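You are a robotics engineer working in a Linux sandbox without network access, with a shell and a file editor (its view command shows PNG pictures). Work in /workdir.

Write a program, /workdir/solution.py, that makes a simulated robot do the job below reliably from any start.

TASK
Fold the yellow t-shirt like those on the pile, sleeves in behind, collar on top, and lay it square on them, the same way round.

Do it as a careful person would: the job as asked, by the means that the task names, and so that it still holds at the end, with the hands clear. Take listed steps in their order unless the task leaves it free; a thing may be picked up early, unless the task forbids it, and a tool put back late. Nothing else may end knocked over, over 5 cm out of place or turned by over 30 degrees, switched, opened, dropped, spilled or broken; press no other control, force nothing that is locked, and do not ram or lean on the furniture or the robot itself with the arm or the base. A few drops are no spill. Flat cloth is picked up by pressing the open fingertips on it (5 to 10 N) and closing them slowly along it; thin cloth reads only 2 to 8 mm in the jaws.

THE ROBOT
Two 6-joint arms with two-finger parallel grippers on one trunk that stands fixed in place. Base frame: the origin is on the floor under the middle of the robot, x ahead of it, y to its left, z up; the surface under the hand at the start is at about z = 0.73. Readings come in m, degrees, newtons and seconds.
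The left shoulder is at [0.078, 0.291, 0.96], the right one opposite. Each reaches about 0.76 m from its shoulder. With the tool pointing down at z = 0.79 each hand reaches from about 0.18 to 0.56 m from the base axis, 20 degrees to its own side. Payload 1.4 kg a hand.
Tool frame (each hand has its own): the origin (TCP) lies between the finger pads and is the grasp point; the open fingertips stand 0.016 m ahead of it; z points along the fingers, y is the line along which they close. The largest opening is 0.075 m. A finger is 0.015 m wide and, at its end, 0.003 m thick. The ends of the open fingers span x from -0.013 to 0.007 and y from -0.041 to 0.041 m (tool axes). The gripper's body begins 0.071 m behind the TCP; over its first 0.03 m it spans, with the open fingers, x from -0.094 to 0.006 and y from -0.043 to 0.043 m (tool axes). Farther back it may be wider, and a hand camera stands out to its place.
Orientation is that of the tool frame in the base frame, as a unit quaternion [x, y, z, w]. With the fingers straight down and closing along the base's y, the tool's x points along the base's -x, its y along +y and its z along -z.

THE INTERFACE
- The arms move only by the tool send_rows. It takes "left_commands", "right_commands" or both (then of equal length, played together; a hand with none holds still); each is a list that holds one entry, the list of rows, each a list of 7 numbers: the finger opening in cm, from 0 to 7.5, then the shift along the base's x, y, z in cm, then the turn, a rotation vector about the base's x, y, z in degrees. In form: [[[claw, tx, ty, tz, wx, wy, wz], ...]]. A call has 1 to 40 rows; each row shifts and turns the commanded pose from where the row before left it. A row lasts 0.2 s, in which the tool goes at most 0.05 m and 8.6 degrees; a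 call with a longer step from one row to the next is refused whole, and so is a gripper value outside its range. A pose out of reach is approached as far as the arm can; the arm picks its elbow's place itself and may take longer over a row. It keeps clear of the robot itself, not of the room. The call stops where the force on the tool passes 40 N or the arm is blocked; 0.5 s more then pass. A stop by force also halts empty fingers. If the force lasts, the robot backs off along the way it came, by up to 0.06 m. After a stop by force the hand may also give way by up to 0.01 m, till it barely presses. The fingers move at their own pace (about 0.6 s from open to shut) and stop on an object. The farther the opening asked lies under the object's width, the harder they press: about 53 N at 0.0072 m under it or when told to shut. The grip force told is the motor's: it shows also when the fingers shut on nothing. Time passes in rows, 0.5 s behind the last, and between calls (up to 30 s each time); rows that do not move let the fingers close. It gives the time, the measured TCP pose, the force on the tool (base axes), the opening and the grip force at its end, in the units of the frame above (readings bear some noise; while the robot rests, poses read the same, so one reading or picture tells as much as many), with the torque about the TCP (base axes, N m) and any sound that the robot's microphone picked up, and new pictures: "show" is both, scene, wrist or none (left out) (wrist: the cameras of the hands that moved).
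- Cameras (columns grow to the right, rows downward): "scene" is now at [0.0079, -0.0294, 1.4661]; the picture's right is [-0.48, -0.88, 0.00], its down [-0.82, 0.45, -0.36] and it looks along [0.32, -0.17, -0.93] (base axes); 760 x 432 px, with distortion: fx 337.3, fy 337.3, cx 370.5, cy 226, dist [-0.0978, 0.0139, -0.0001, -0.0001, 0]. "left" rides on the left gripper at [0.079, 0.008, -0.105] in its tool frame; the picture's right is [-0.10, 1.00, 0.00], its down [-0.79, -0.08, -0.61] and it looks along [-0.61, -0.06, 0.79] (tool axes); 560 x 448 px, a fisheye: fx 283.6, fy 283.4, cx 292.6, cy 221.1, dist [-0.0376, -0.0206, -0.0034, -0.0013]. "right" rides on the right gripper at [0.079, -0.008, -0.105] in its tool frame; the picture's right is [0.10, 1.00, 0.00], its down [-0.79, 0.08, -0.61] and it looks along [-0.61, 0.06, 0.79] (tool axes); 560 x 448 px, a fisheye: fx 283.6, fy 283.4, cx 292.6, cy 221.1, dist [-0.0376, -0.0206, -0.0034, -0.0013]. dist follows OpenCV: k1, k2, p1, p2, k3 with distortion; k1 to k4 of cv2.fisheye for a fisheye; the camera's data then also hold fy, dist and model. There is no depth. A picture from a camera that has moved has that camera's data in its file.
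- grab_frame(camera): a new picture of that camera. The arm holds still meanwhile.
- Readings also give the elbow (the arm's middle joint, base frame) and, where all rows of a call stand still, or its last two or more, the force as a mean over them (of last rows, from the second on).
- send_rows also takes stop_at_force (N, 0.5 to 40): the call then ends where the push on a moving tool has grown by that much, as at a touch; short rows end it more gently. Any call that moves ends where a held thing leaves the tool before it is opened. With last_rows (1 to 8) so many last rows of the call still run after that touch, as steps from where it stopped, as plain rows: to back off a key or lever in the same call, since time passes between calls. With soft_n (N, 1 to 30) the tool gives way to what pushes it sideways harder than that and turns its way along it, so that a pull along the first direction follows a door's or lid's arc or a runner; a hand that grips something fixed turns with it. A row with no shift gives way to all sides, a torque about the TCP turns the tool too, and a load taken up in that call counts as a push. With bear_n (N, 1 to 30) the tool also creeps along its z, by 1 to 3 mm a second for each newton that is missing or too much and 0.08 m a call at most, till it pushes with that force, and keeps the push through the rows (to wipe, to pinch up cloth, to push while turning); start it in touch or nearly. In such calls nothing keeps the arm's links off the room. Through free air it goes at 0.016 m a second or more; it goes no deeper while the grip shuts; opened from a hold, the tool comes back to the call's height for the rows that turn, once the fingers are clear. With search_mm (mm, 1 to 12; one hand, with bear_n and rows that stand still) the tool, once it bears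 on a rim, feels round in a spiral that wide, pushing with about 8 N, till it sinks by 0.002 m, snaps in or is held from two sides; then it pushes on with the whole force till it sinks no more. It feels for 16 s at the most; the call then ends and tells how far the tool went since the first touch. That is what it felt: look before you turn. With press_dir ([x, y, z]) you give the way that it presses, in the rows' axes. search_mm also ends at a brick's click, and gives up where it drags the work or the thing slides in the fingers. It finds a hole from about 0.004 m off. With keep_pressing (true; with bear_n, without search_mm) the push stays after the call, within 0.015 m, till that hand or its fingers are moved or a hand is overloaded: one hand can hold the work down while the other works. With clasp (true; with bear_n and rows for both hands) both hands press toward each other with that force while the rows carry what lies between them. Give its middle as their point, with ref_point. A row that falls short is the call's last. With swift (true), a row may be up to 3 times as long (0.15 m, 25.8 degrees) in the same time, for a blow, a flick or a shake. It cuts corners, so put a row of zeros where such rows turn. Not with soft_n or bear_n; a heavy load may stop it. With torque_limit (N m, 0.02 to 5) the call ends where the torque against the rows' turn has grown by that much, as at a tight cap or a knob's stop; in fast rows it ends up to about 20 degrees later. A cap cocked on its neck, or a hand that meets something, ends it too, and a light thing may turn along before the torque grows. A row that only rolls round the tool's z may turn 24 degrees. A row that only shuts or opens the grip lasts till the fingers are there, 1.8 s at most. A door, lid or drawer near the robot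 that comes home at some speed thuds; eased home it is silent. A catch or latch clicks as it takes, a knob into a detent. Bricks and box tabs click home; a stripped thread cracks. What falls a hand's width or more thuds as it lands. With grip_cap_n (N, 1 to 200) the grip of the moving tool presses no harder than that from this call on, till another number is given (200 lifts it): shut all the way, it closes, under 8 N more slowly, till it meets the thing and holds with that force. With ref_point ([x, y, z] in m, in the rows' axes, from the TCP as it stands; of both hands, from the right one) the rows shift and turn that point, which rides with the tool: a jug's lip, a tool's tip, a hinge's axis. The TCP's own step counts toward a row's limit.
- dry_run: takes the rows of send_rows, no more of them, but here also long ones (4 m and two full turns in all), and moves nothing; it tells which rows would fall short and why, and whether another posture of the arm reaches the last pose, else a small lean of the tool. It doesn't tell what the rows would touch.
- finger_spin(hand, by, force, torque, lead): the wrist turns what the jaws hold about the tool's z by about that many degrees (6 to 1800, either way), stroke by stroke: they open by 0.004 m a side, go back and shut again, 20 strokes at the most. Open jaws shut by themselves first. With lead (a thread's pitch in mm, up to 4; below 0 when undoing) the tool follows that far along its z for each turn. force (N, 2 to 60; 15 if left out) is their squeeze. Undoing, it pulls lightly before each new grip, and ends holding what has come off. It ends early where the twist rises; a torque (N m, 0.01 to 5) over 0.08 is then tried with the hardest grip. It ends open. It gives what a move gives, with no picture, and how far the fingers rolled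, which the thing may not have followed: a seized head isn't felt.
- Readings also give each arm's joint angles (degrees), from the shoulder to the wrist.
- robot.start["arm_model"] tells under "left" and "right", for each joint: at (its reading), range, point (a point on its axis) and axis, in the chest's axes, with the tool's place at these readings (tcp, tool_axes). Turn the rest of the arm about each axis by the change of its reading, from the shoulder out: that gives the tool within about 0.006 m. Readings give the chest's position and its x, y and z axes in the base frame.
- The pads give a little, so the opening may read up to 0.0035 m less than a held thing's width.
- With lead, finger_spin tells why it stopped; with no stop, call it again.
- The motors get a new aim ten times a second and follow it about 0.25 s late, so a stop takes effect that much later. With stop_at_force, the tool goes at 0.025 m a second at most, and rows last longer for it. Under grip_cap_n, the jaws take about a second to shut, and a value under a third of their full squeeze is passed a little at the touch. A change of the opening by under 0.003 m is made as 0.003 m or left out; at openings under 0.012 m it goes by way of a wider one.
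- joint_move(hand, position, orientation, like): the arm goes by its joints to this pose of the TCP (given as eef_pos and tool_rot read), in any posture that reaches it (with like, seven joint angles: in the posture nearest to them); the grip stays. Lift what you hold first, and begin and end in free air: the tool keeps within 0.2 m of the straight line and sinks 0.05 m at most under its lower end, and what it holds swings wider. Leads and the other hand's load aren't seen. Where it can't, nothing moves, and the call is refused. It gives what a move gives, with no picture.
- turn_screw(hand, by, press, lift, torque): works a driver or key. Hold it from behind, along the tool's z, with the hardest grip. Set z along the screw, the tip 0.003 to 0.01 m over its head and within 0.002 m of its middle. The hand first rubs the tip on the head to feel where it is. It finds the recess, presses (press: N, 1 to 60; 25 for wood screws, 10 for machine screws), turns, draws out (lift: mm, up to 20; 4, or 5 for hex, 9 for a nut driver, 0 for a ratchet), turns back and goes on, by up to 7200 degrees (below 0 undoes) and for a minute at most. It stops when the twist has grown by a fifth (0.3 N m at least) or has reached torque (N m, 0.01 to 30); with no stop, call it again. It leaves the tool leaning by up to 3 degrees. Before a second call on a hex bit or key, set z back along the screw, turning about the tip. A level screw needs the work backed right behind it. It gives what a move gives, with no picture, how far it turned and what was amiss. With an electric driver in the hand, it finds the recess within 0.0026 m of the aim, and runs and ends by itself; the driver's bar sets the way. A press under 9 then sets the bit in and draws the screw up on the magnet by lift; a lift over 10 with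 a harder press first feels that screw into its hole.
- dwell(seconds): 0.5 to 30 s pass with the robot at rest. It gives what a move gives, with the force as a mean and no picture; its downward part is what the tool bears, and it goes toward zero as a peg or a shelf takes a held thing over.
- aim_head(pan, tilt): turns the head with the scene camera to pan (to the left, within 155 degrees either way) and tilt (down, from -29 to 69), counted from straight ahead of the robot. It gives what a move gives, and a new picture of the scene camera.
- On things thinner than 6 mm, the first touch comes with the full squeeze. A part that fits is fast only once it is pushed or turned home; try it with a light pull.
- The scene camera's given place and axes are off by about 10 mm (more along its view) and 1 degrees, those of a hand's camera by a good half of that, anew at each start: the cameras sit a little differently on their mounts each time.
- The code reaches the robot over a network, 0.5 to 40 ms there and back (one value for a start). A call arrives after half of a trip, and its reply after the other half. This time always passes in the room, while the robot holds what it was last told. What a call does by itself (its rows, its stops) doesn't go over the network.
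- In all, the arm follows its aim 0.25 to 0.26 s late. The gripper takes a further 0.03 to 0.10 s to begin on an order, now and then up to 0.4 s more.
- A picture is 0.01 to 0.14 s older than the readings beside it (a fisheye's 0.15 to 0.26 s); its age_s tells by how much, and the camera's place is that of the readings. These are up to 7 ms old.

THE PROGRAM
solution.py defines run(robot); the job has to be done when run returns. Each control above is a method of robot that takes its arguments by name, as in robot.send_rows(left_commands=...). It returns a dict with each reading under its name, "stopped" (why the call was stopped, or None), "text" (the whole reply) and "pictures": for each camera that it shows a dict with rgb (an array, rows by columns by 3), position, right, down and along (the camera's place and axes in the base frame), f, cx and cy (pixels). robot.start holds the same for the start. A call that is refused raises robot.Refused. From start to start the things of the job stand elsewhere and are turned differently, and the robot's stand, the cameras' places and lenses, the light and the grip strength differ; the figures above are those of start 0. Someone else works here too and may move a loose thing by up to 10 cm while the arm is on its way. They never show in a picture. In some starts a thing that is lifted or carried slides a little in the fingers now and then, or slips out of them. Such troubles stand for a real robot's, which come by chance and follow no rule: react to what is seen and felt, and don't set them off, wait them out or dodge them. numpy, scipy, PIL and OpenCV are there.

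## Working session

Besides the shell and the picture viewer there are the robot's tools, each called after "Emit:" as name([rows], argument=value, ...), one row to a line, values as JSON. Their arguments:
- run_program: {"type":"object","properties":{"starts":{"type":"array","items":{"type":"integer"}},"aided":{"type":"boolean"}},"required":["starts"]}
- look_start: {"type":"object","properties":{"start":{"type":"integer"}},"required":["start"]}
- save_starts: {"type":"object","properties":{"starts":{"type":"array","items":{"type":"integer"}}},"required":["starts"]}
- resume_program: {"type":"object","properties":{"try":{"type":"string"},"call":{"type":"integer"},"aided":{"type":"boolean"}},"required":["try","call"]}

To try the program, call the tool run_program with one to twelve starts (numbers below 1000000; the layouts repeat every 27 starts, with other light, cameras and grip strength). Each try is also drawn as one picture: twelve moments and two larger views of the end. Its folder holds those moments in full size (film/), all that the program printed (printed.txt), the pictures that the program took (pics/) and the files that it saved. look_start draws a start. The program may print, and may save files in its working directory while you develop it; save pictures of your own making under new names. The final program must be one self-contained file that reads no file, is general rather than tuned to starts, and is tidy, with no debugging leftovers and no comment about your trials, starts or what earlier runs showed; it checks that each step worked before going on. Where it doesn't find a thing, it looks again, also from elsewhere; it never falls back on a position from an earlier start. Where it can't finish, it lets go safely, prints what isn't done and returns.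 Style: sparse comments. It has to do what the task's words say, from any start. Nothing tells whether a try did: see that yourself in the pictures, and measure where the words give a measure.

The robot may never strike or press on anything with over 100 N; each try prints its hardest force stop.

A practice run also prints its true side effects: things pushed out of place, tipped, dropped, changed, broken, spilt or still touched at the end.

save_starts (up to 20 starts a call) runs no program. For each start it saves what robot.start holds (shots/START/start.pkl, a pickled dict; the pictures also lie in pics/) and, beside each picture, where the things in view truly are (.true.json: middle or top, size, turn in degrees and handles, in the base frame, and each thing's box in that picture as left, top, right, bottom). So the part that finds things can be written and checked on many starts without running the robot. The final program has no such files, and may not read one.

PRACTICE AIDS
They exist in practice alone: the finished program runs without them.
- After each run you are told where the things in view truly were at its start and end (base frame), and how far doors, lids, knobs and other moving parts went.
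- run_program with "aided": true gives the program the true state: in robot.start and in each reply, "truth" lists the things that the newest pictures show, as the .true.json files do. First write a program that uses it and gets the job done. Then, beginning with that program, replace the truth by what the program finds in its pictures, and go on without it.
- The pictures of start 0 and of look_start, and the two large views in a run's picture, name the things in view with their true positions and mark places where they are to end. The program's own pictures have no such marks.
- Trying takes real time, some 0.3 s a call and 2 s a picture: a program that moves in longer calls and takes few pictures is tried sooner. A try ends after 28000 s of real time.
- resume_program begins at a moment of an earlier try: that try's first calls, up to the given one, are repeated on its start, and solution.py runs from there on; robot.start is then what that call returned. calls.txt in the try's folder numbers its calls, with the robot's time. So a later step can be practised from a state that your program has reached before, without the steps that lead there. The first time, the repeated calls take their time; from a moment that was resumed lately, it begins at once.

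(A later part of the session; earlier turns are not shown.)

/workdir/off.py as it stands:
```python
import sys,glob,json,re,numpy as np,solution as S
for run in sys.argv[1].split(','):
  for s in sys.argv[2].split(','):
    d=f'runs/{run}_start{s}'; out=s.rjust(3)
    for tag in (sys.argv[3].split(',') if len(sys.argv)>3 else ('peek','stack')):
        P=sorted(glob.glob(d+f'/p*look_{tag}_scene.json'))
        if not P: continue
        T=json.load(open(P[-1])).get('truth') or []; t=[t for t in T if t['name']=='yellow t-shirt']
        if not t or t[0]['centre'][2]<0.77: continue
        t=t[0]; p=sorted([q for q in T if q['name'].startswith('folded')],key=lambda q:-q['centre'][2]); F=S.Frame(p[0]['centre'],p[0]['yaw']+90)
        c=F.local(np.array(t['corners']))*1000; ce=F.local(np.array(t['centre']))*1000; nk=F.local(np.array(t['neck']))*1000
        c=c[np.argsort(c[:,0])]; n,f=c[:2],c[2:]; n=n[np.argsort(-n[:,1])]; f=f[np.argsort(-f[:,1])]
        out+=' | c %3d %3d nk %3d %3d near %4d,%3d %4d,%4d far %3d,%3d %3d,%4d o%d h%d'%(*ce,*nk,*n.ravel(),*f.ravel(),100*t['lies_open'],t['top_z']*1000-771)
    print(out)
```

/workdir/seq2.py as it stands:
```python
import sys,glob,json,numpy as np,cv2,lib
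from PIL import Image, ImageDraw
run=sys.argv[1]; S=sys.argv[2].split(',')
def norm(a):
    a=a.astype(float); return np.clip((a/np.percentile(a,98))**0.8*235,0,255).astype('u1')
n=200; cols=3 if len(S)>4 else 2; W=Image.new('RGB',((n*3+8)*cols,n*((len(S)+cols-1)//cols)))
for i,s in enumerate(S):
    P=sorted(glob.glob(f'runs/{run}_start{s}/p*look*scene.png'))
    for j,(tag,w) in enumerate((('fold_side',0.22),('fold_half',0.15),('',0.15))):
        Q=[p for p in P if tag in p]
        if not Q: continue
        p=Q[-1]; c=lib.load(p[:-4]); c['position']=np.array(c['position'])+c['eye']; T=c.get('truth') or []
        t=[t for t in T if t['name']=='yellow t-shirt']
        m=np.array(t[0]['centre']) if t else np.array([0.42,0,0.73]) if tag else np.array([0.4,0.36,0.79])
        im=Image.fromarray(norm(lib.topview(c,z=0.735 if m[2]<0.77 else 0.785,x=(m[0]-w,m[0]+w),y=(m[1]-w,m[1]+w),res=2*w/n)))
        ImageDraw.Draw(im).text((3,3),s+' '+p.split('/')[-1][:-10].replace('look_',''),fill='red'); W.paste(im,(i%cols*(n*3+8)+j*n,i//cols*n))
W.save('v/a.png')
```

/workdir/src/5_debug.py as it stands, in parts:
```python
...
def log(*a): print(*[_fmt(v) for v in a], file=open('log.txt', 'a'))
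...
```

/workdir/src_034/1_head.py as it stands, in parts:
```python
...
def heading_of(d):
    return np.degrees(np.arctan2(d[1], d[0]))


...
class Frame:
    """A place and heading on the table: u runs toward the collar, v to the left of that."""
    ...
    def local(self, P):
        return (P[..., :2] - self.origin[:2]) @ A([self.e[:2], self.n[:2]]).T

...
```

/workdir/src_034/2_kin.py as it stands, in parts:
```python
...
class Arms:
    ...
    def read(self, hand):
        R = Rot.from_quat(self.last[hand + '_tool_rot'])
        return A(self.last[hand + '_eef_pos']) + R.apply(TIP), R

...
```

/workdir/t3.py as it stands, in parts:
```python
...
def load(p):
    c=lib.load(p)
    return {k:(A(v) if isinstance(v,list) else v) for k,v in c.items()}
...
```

View /workdir/v/b.png

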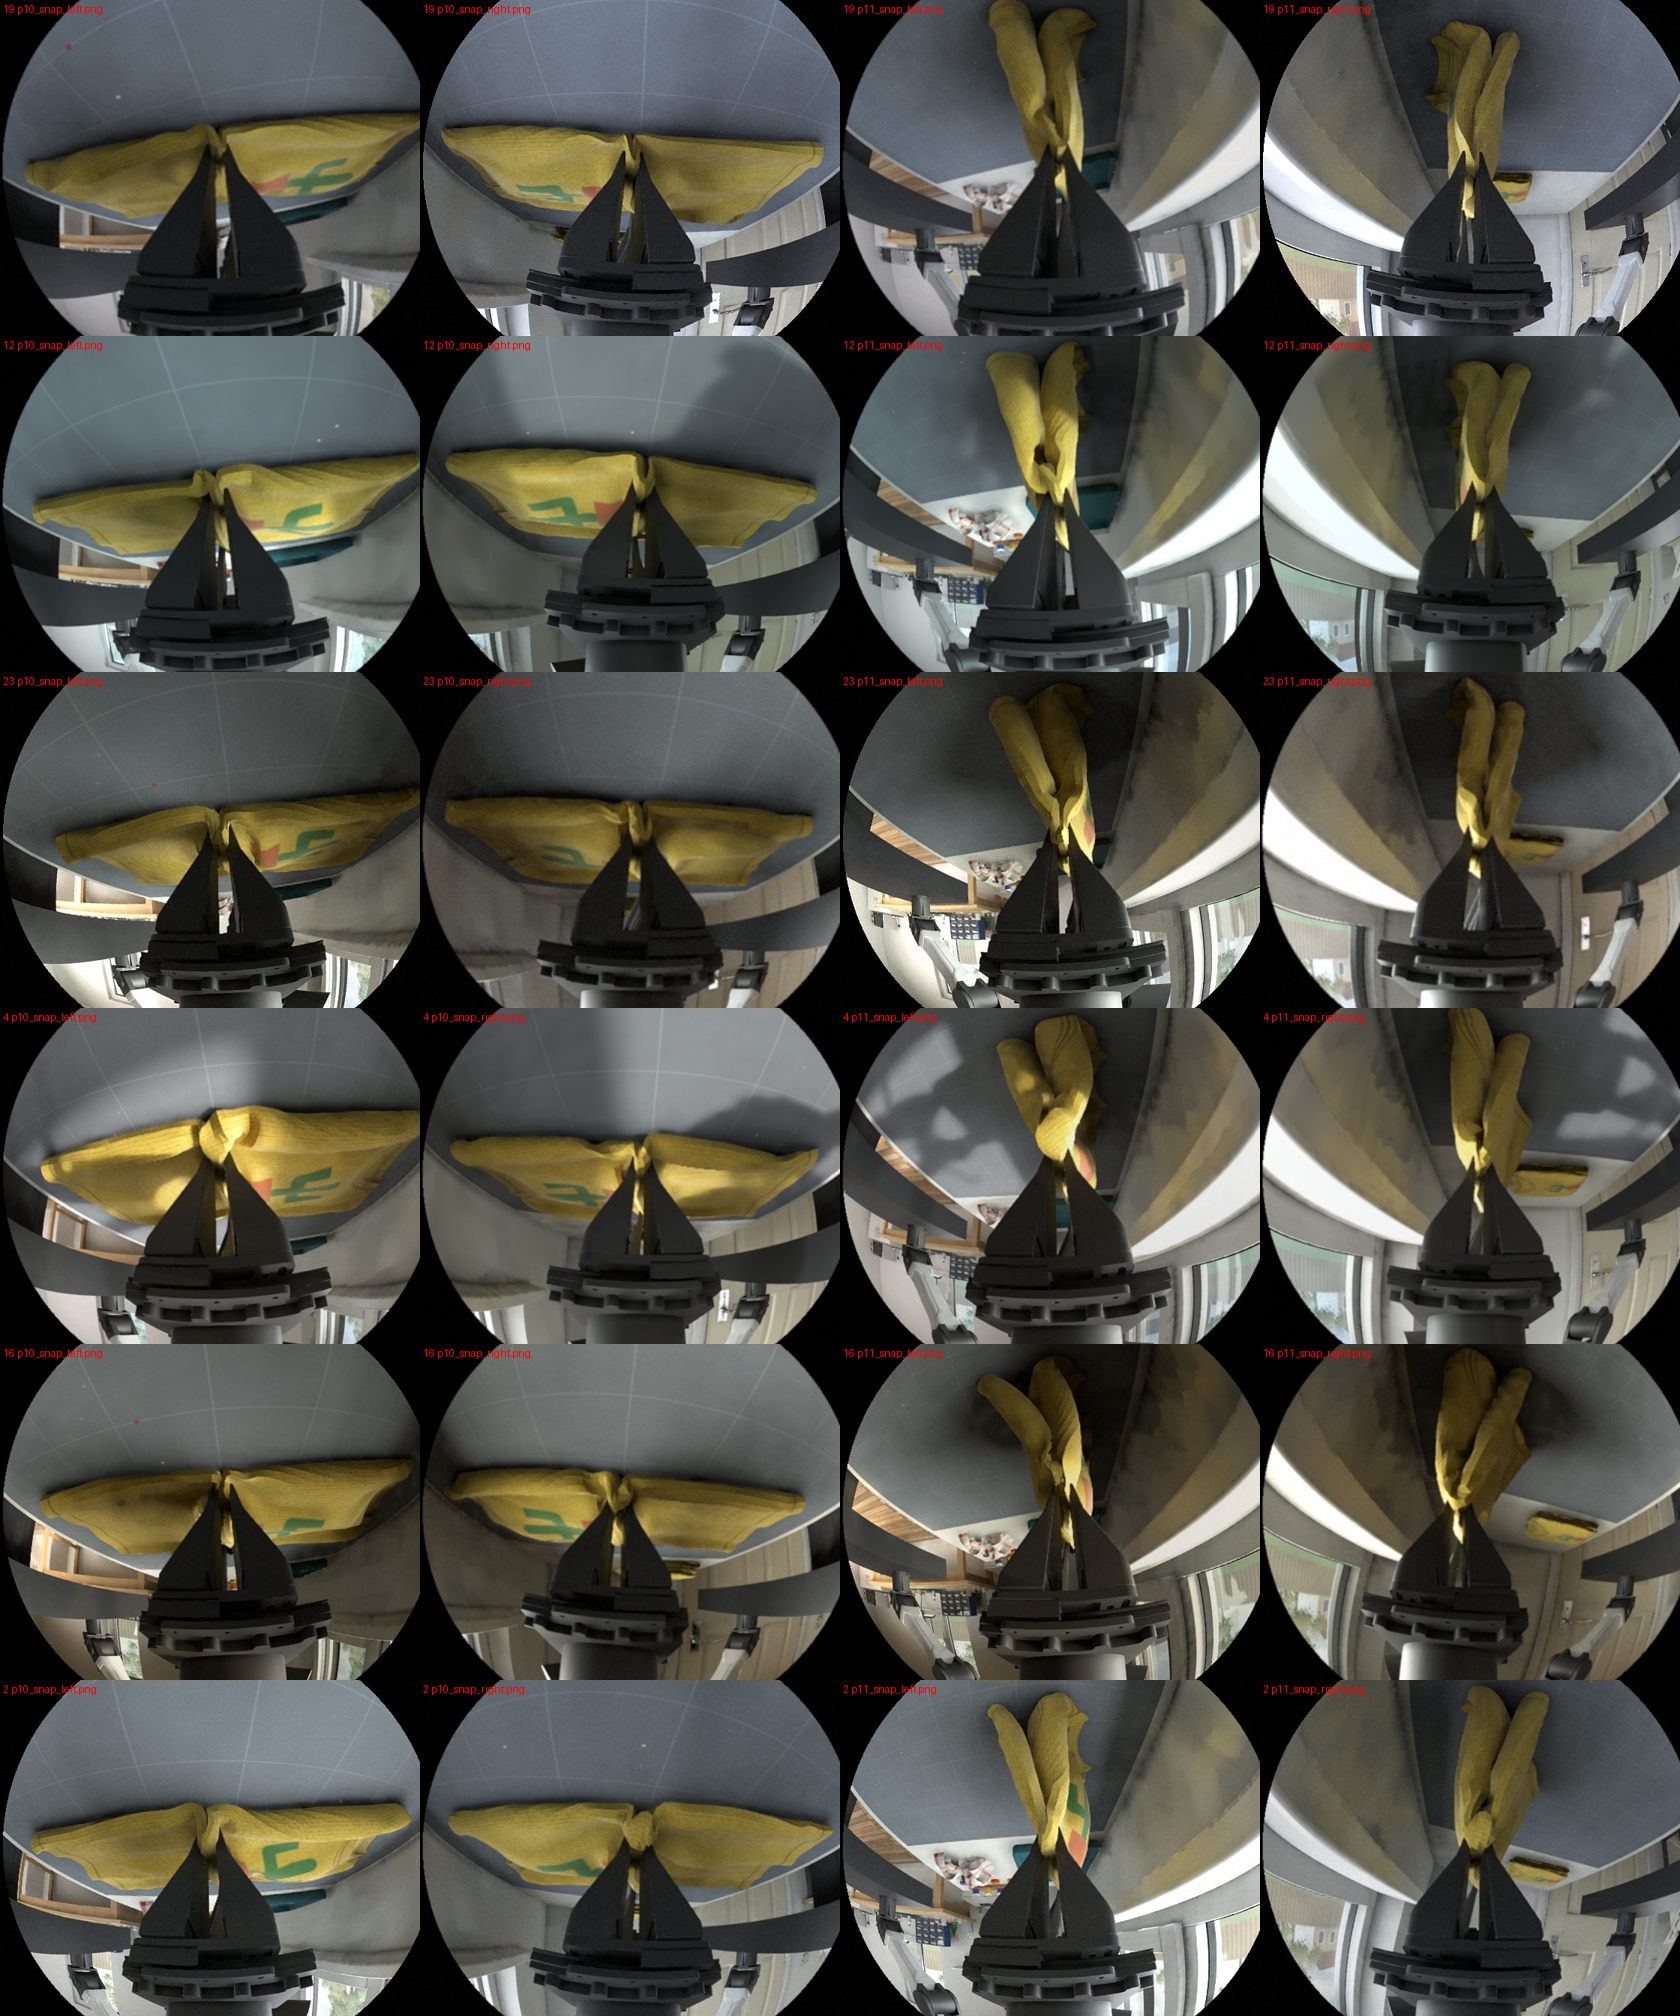

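```bash
cd /workdir && cat > sk3.py <<'E'
import sys,glob,json,re,numpy as np,solution as S
def tt(p): return [t for t in json.load(open(p))['truth'] if t['name']=='yellow t-shirt'][0]
def fr(t):
    c=np.array(t['corners']); c=c[np.argsort(c[:,0])]; m=c[:2].mean(0); F=S.Frame(m,S.heading_of(c[2:].mean(0)-m)); return F
run=sys.argv[1]
for s in sys.argv[2].split(','):
    d=f'runs/{run}_start{s}'
    P=[sorted(glob.glob(d+'/p*look_fold_side_scene.json'))[-1]]+sorted(glob.glob(d+'/p*snap_scene.json'))[-2:]+[sorted(glob.glob(d+'/p*look_fold_half_scene.json'))[-1]]
    T=[tt(p) for p in P]; F=fr(T[0]); L=open(d+'/log.txt').read()
    print(s,'heading %.0f'%F.heading,re.findall(r'#half.*',L),re.findall(r'#side (\S+)',L))
    for t in T:
        c=F.local(np.array(t['corners']))*1000; o=F.local(np.array(t['own_corners']))*1000; n=F.local(np.array(t['neck']))*1000
        c=c[np.argsort(c[:,0])]; a,f=c[:2],c[2:]; a=a[np.argsort(-a[:,1])]; f=f[np.argsort(-f[:,1])]
        print('    hem %4d,%4d %4d,%4d  neck %4d,%4d  near %4d,%4d %4d,%4d far %4d,%4d %4d,%4d'%(*o[:2].ravel(),*n,*a.ravel(),*f.ravel()))
E
python3 sk3.py 035 19,12,23,4,16,2,18,20,0,9,7,13
```

```text
19 heading -4 ['#half 0.150 0.055 0.130'] ['-1', '1']
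    hem   -9,  48   -3, -27  neck  371,   6  near    0,  84    0, -84 far  362,  76  363, -76
    hem    5,  51   21, -38  neck  355,   3  near   13,  84   30, -95 far  349,  72  346, -80
    hem  313,  75  291, -24  neck  366,  -2  near  284,  98  280, -74 far  379,  58  352, -76
    hem  171,  99  185, -19  neck  231,   8  near   24,  72   38, -78 far  220,  89  226, -74
12 heading -0 ['#half 0.150 0.055 0.130'] ['-1', '1']
    hem   -4,  32    2, -18  neck  374,  -2  near    0,  83    0, -83 far  363,  83  368, -83
    hem   15,  31   22, -22  neck  349,  -1  near   17,  77   22, -85 far  337,  83  343, -82
    hem  312,  67  292, -38  neck  352,   3  near  269,  86  272, -77 far  359,  80  361, -68
    hem  174,  76  185, -44  neck  221,   8  near   22,  71   31, -87 far  206,  92  223, -76
23 heading -2 ['#half 0.150 0.055 0.130'] ['1', '-1']
    hem  -10,  33   22, -12  neck  374,   4  near   -5,  78    5, -78 far  368,  80  368, -80
    hem   15,  32   51, -19  neck  344,  15  near   19,  77   37, -85 far  334,  91  333, -81
    hem  282,  70  301, -23  neck  347,   3  near  256,  94  281, -64 far  347,  85  355, -74
    hem  138,  86  154, -31  neck  222,  10  near    0,  75   24, -79 far  200, 105  214, -94
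4 heading 2 ['#half 0.150 0.055 0.130'] ['1', '-1']
    hem   -2,  33    6, -12  neck  373,   0  near   -4,  82    4, -82 far  356,  92  352, -92
    hem   20,  35   26, -13  neck  352,   2  near   20,  84   22, -83 far  334,  93  336, -99
    hem  292,  45  306, -35  neck  355, -12  near  254,  79  272, -78 far  339,  96  358,-112
    hem  176,  62  184, -25  neck  229,  -1  near   31,  95   31, -81 far  208, 112  206,-115
16 heading 2 ['#half 0.150 0.055 0.130'] ['1', '-1']
    hem   -6,  26    2, -15  neck  373,  -1  near   -2,  81    2, -81 far  367,  72  371, -72
    hem   14,  34   22, -16  neck  345,   0  near   22,  85   21, -77 far  336,  79  345, -67
    hem  268,  31  307, -28  neck  353,  -9  near  253,  72  282, -77 far  346,  74  375, -74
    hem  196,  49  187, -37  neck  223,   8  near   32,  71   31, -79 far  208,  93  211,-104
2 heading 6 ['#half 0.150 0.055 0.130'] ['-1', '1']
    hem   -6,  35   -2, -30  neck  373,   2  near    0,  85    0, -85 far  367,  77  365, -77
    hem   20,  34   28, -37  neck  345,  11  near   26,  83   32, -89 far  354,  61  344, -70
    hem  283,  29  309, -45  neck  359,  -5  near  263,  71  289, -88 far  341,  83  369, -74
    hem  190,  49  183, -51  neck  216,   5  near   30,  82   29, -77 far  196,  98  216, -78
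18 heading 3 ['#half 0.150 0.055 0.130'] ['1', '-1']
    hem   -6,  40    4, -19  neck  370,  -4  near    0,  83    0, -83 far  359,  80  367, -80
    hem   23,  39   42, -31  neck  348,  13  near   26,  73   45, -88 far  329,  96  353, -61
    hem  293,  41  307, -16  neck  369,   6  near  270,  66  318, -76 far  339,  85  377, -66
    hem  171,  62  181, -21  neck  220,  14  near   23,  81   40, -76 far  193, 106  224, -71
20 heading -0 ['#half 0.150 0.055 0.130'] ['1', '-1']
    hem   -3,  25   -1, -16  neck  370,  -5  near   -1,  82    1, -82 far  359,  80  367, -80
    hem   15,  31   18, -18  neck  348,  -2  near   17,  85   20, -83 far  337,  82  345, -77
    hem  293,  47  280,  -6  neck  363, -15  near  279,  91  247, -49 far  370,  68  352, -98
    hem  178,  59  194, -25  neck  218,  -9  near   23,  75   29, -71 far  194, 104  211, -91
0 heading -3 ['#half 0.150 0.058 0.127'] ['1', '-1']
    hem    0,   9    7,   1  neck  375,   0  near    0,  74    0, -74 far  366,  84  369, -84
    hem   24,   5   38,  -8  neck  348,  11  near   22,  61   41, -83 far  331,  95  348, -72
    hem  292,  31  295,  -4  neck  352,  10  near  269,  71  265, -62 far  342,  84  369, -69
    hem  166,  48  151,  -8  neck  225,  28  near   16,  70   22, -71 far  199, 111  229, -66
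9 heading 3 ['#half 0.150 0.055 0.130'] ['1', '-1']
    hem   -2,  26    1, -27  neck  367,  -9  near   -2,  83    2, -83 far  360,  83  355, -83
    hem   16,  33   17, -21  neck  346,  -6  near   20,  90   15, -78 far  336,  86  333, -84
    hem  289,  34  303, -31  neck  343,  -9  near  265,  81  258, -56 far  346,  81  346, -91
    hem  173,  57  167, -69  neck  223,  -2  near   26,  85   21, -76 far  209, 100  206, -98
7 heading 2 ['#half 0.150 0.055 0.130'] ['1', '-1']
    hem   -1,  24    3, -17  neck  367, -20  near    1,  79   -1, -79 far  364,  68  374, -68
    hem   25,  18   35, -27  neck  343, -10  near   25,  69   36, -88 far  332,  78  353, -60
    hem  288,  22  316, -30  neck  362, -17  near  278,  65  311, -88 far  343,  70  371, -87
    hem  164,  45  167, -56  neck  221,  -9  near   21,  77   30, -75 far  212,  85  213, -82
13 heading -2 ['#half 0.150 0.055 0.130'] ['1', '-1']
    hem   -1,  13   -1,  -9  neck  373,  -5  near    0,  78    0, -78 far  365,  78  371, -78
    hem   20,  12   21, -12  neck  352,  -7  near   20,  75   22, -80 far  345,  76  349, -79
    hem  287,  46  298, -23  neck  358, -12  near  269,  90  273, -61 far  377,  64  356, -83
    hem  172,  45  186, -21  neck  228, -11  near   27,  72   35, -80 far  212,  92  221, -94
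```

```bash
cd /workdir && python3 seq2.py 035 19,12,23,4,16,2,18,20,0,9,7,13 && cp v/a.png v/c.png && python3 seq2.py 034 $(ls -d runs/034_start* | sed 's/.*start//' | paste -sd,)
```

```text
(no output)
```

View /workdir/v/c.png

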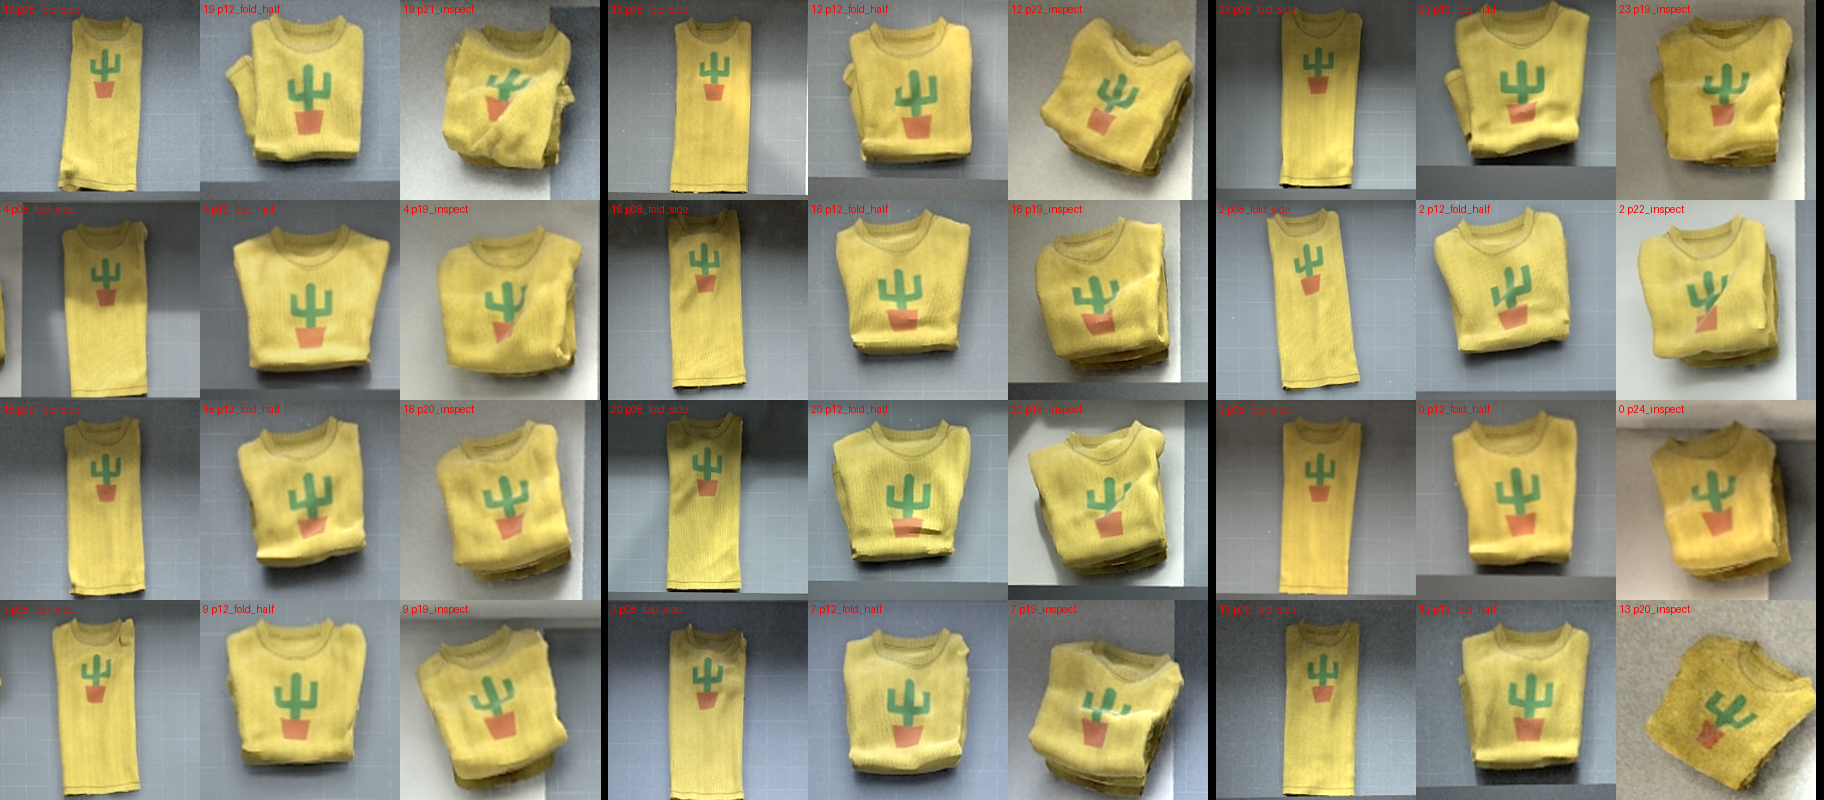

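View /workdir/v/a.png

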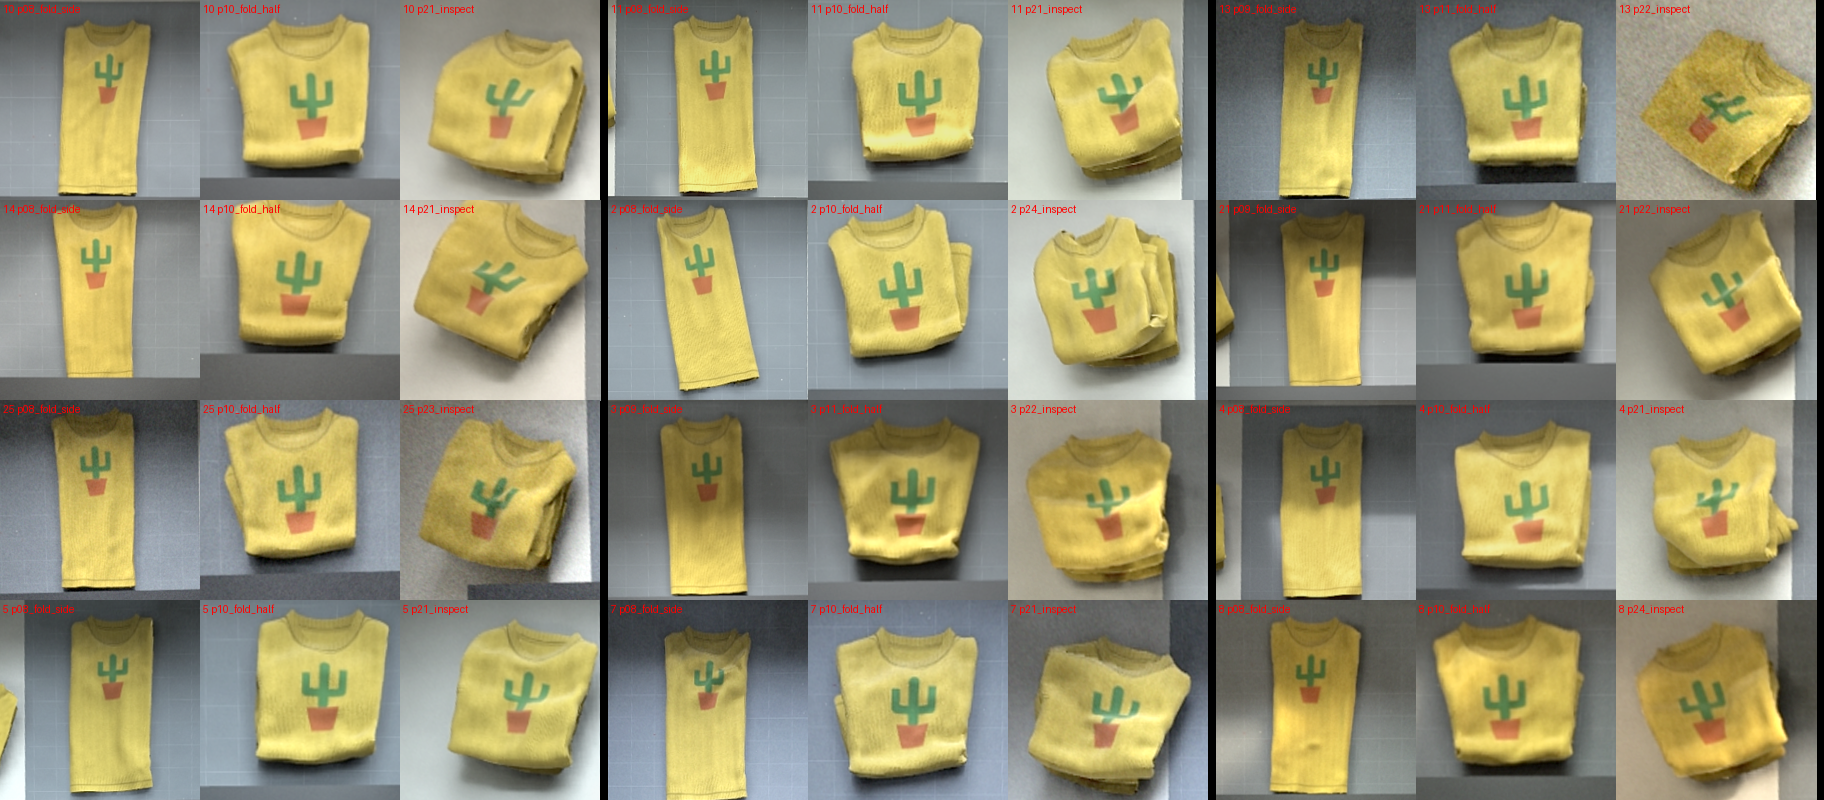

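```bash
cd /workdir && python3 pp.py 035 19,12,23,4,16,2,18,20,0,9,7,13 look_fold_half_scene,look_peek_scene,look_stack_scene,inspect_left && cp v/a.png v/c.png && python3 pp.py 034 $(ls -d runs/034_start* | sed 's/.*start//' | paste -sd,) look_fold_half_scene,look_peek_scene,look_stack_scene,inspect_left; python3 off.py 034 $(ls -d runs/034_start* | sed 's/.*start//' | paste -sd,); grep -h variant runs/034_start*/log.txt; ls -d runs/034_start*
```

```text
 10 | c  -5  16 nk  97   0 near  -82,109  -90, -67 far  77,101  76, -81 o28 h45 | c  -6  14 nk 103  -8 near  -87,109  -93, -65 far  87, 95  87, -84 o32 h38
 11 | c  -7  -2 nk  92  -3 near  -93, 76  -80, -79 far  70, 89  87, -89 o28 h47 | c  -9  -3 nk  93  -8 near  -94, 76  -76, -86 far  73, 84  92, -94 o30 h41
 13 | c -14   2 nk  83 -18 near  -79, 94 -103, -60 far  85, 81  59, -98 o27 h46 | c -12   0 nk  92 -33 near  -80, 92 -102, -61 far  89, 80  96, -82 o30 h41
 14 | c -11  -3 nk  93 -14 near -101, 76  -97, -81 far  75, 89  80,-100 o30 h48 | c -11  -6 nk  98 -26 near -102, 74  -98, -81 far  85, 84 107, -77 o31 h40
  2 | c -11  10 nk  81  34 near  -94, 90  -78, -70 far  77, 83  88, -50 o26 h47 | c -11  10 nk  87  29 near  -99, 90  -80, -70 far  79, 93  97, -47 o28 h43
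 21 | c -13   5 nk 100   7 near  -98, 92 -102, -75 far  78,101  77, -96 o32 h42 | c -13   5 nk  98   6 near  -99, 92 -102, -75 far  81,102  78, -98 o33 h40
 25 | c -20   4 nk  82 -11 near  -88, 94 -110, -68 far  89, 72  91, -64 o28 h45 | c -19   2 nk  85 -25 near  -89, 93 -110, -68 far  94, 65  55,-102 o28 h41
  3 | c  -5  -2 nk 100  -5 near  -98, 68  -82, -87 far  67,105  85,-100 o31 h47 | c  -5  -3 nk 102  -9 near  -97, 68  -78, -93 far  72,103  85,-102 o32 h45
  4 | c -17 -15 nk  87   5 near  -98, 29  -95, -88 far  74, 89  87, -89 o28 h48 | c -20 -23 nk  90 -17 near  -88, 39 -105, -89 far  75, 80  79,-109 o30 h43
  5 | c -13   0 nk 101  -2 near -107, 87  -86, -97 far  70, 99  97, -87 o32 h44 | c -14   0 nk 103  -8 near -107, 86  -92, -91 far  76, 94 100, -93 o34 h38
  7 | c  -9 -12 nk  98 -24 near -101, 66  -71,-106 far  57, 93  91,-107 o32 h45 | c  -8 -13 nk 101 -29 near -101, 66  -74,-107 far  66, 90  94,-112 o33 h37
  8 | c -12   2 nk  96  16 near  -98, 87  -97, -89 far  69,108  77, -97 o33 h43 | c -13   1 nk  96  11 near  -99, 86  -99, -88 far  77,106  77,-100 o34 h39
variant {'stroke': 0.022, 'weight': 2.5, 'spread': 0.008}
variant {'stroke': 0.022, 'weight': 4.5}
variant {'stroke': 0.022, 'weight': 2.5}
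variant {'stroke': 0.035, 'weight': 1.5}
variant {'stroke': 0.022, 'weight': 2.5}
variant {'stroke': 0.022, 'weight': 2.5, 'spread': 0.008}
variant {'stroke': 0.022, 'weight': 4.5}
variant {'stroke': 0.022, 'weight': 2.5, 'spread': 0.008}
variant {'stroke': 0.035, 'weight': 1.5}
variant {'stroke': 0.022, 'weight': 4.5, 'spread': 0.008}
variant {'stroke': 0.035, 'weight': 1.5, 'spread': 0.008}
variant {'stroke': 0.035, 'weight': 1.5, 'spread': 0.008}
runs/034_start10
runs/034_start11
runs/034_start13
runs/034_start14
runs/034_start2
runs/034_start21
runs/034_start25
runs/034_start3
runs/034_start4
runs/034_start5
runs/034_start7
runs/034_start8
```

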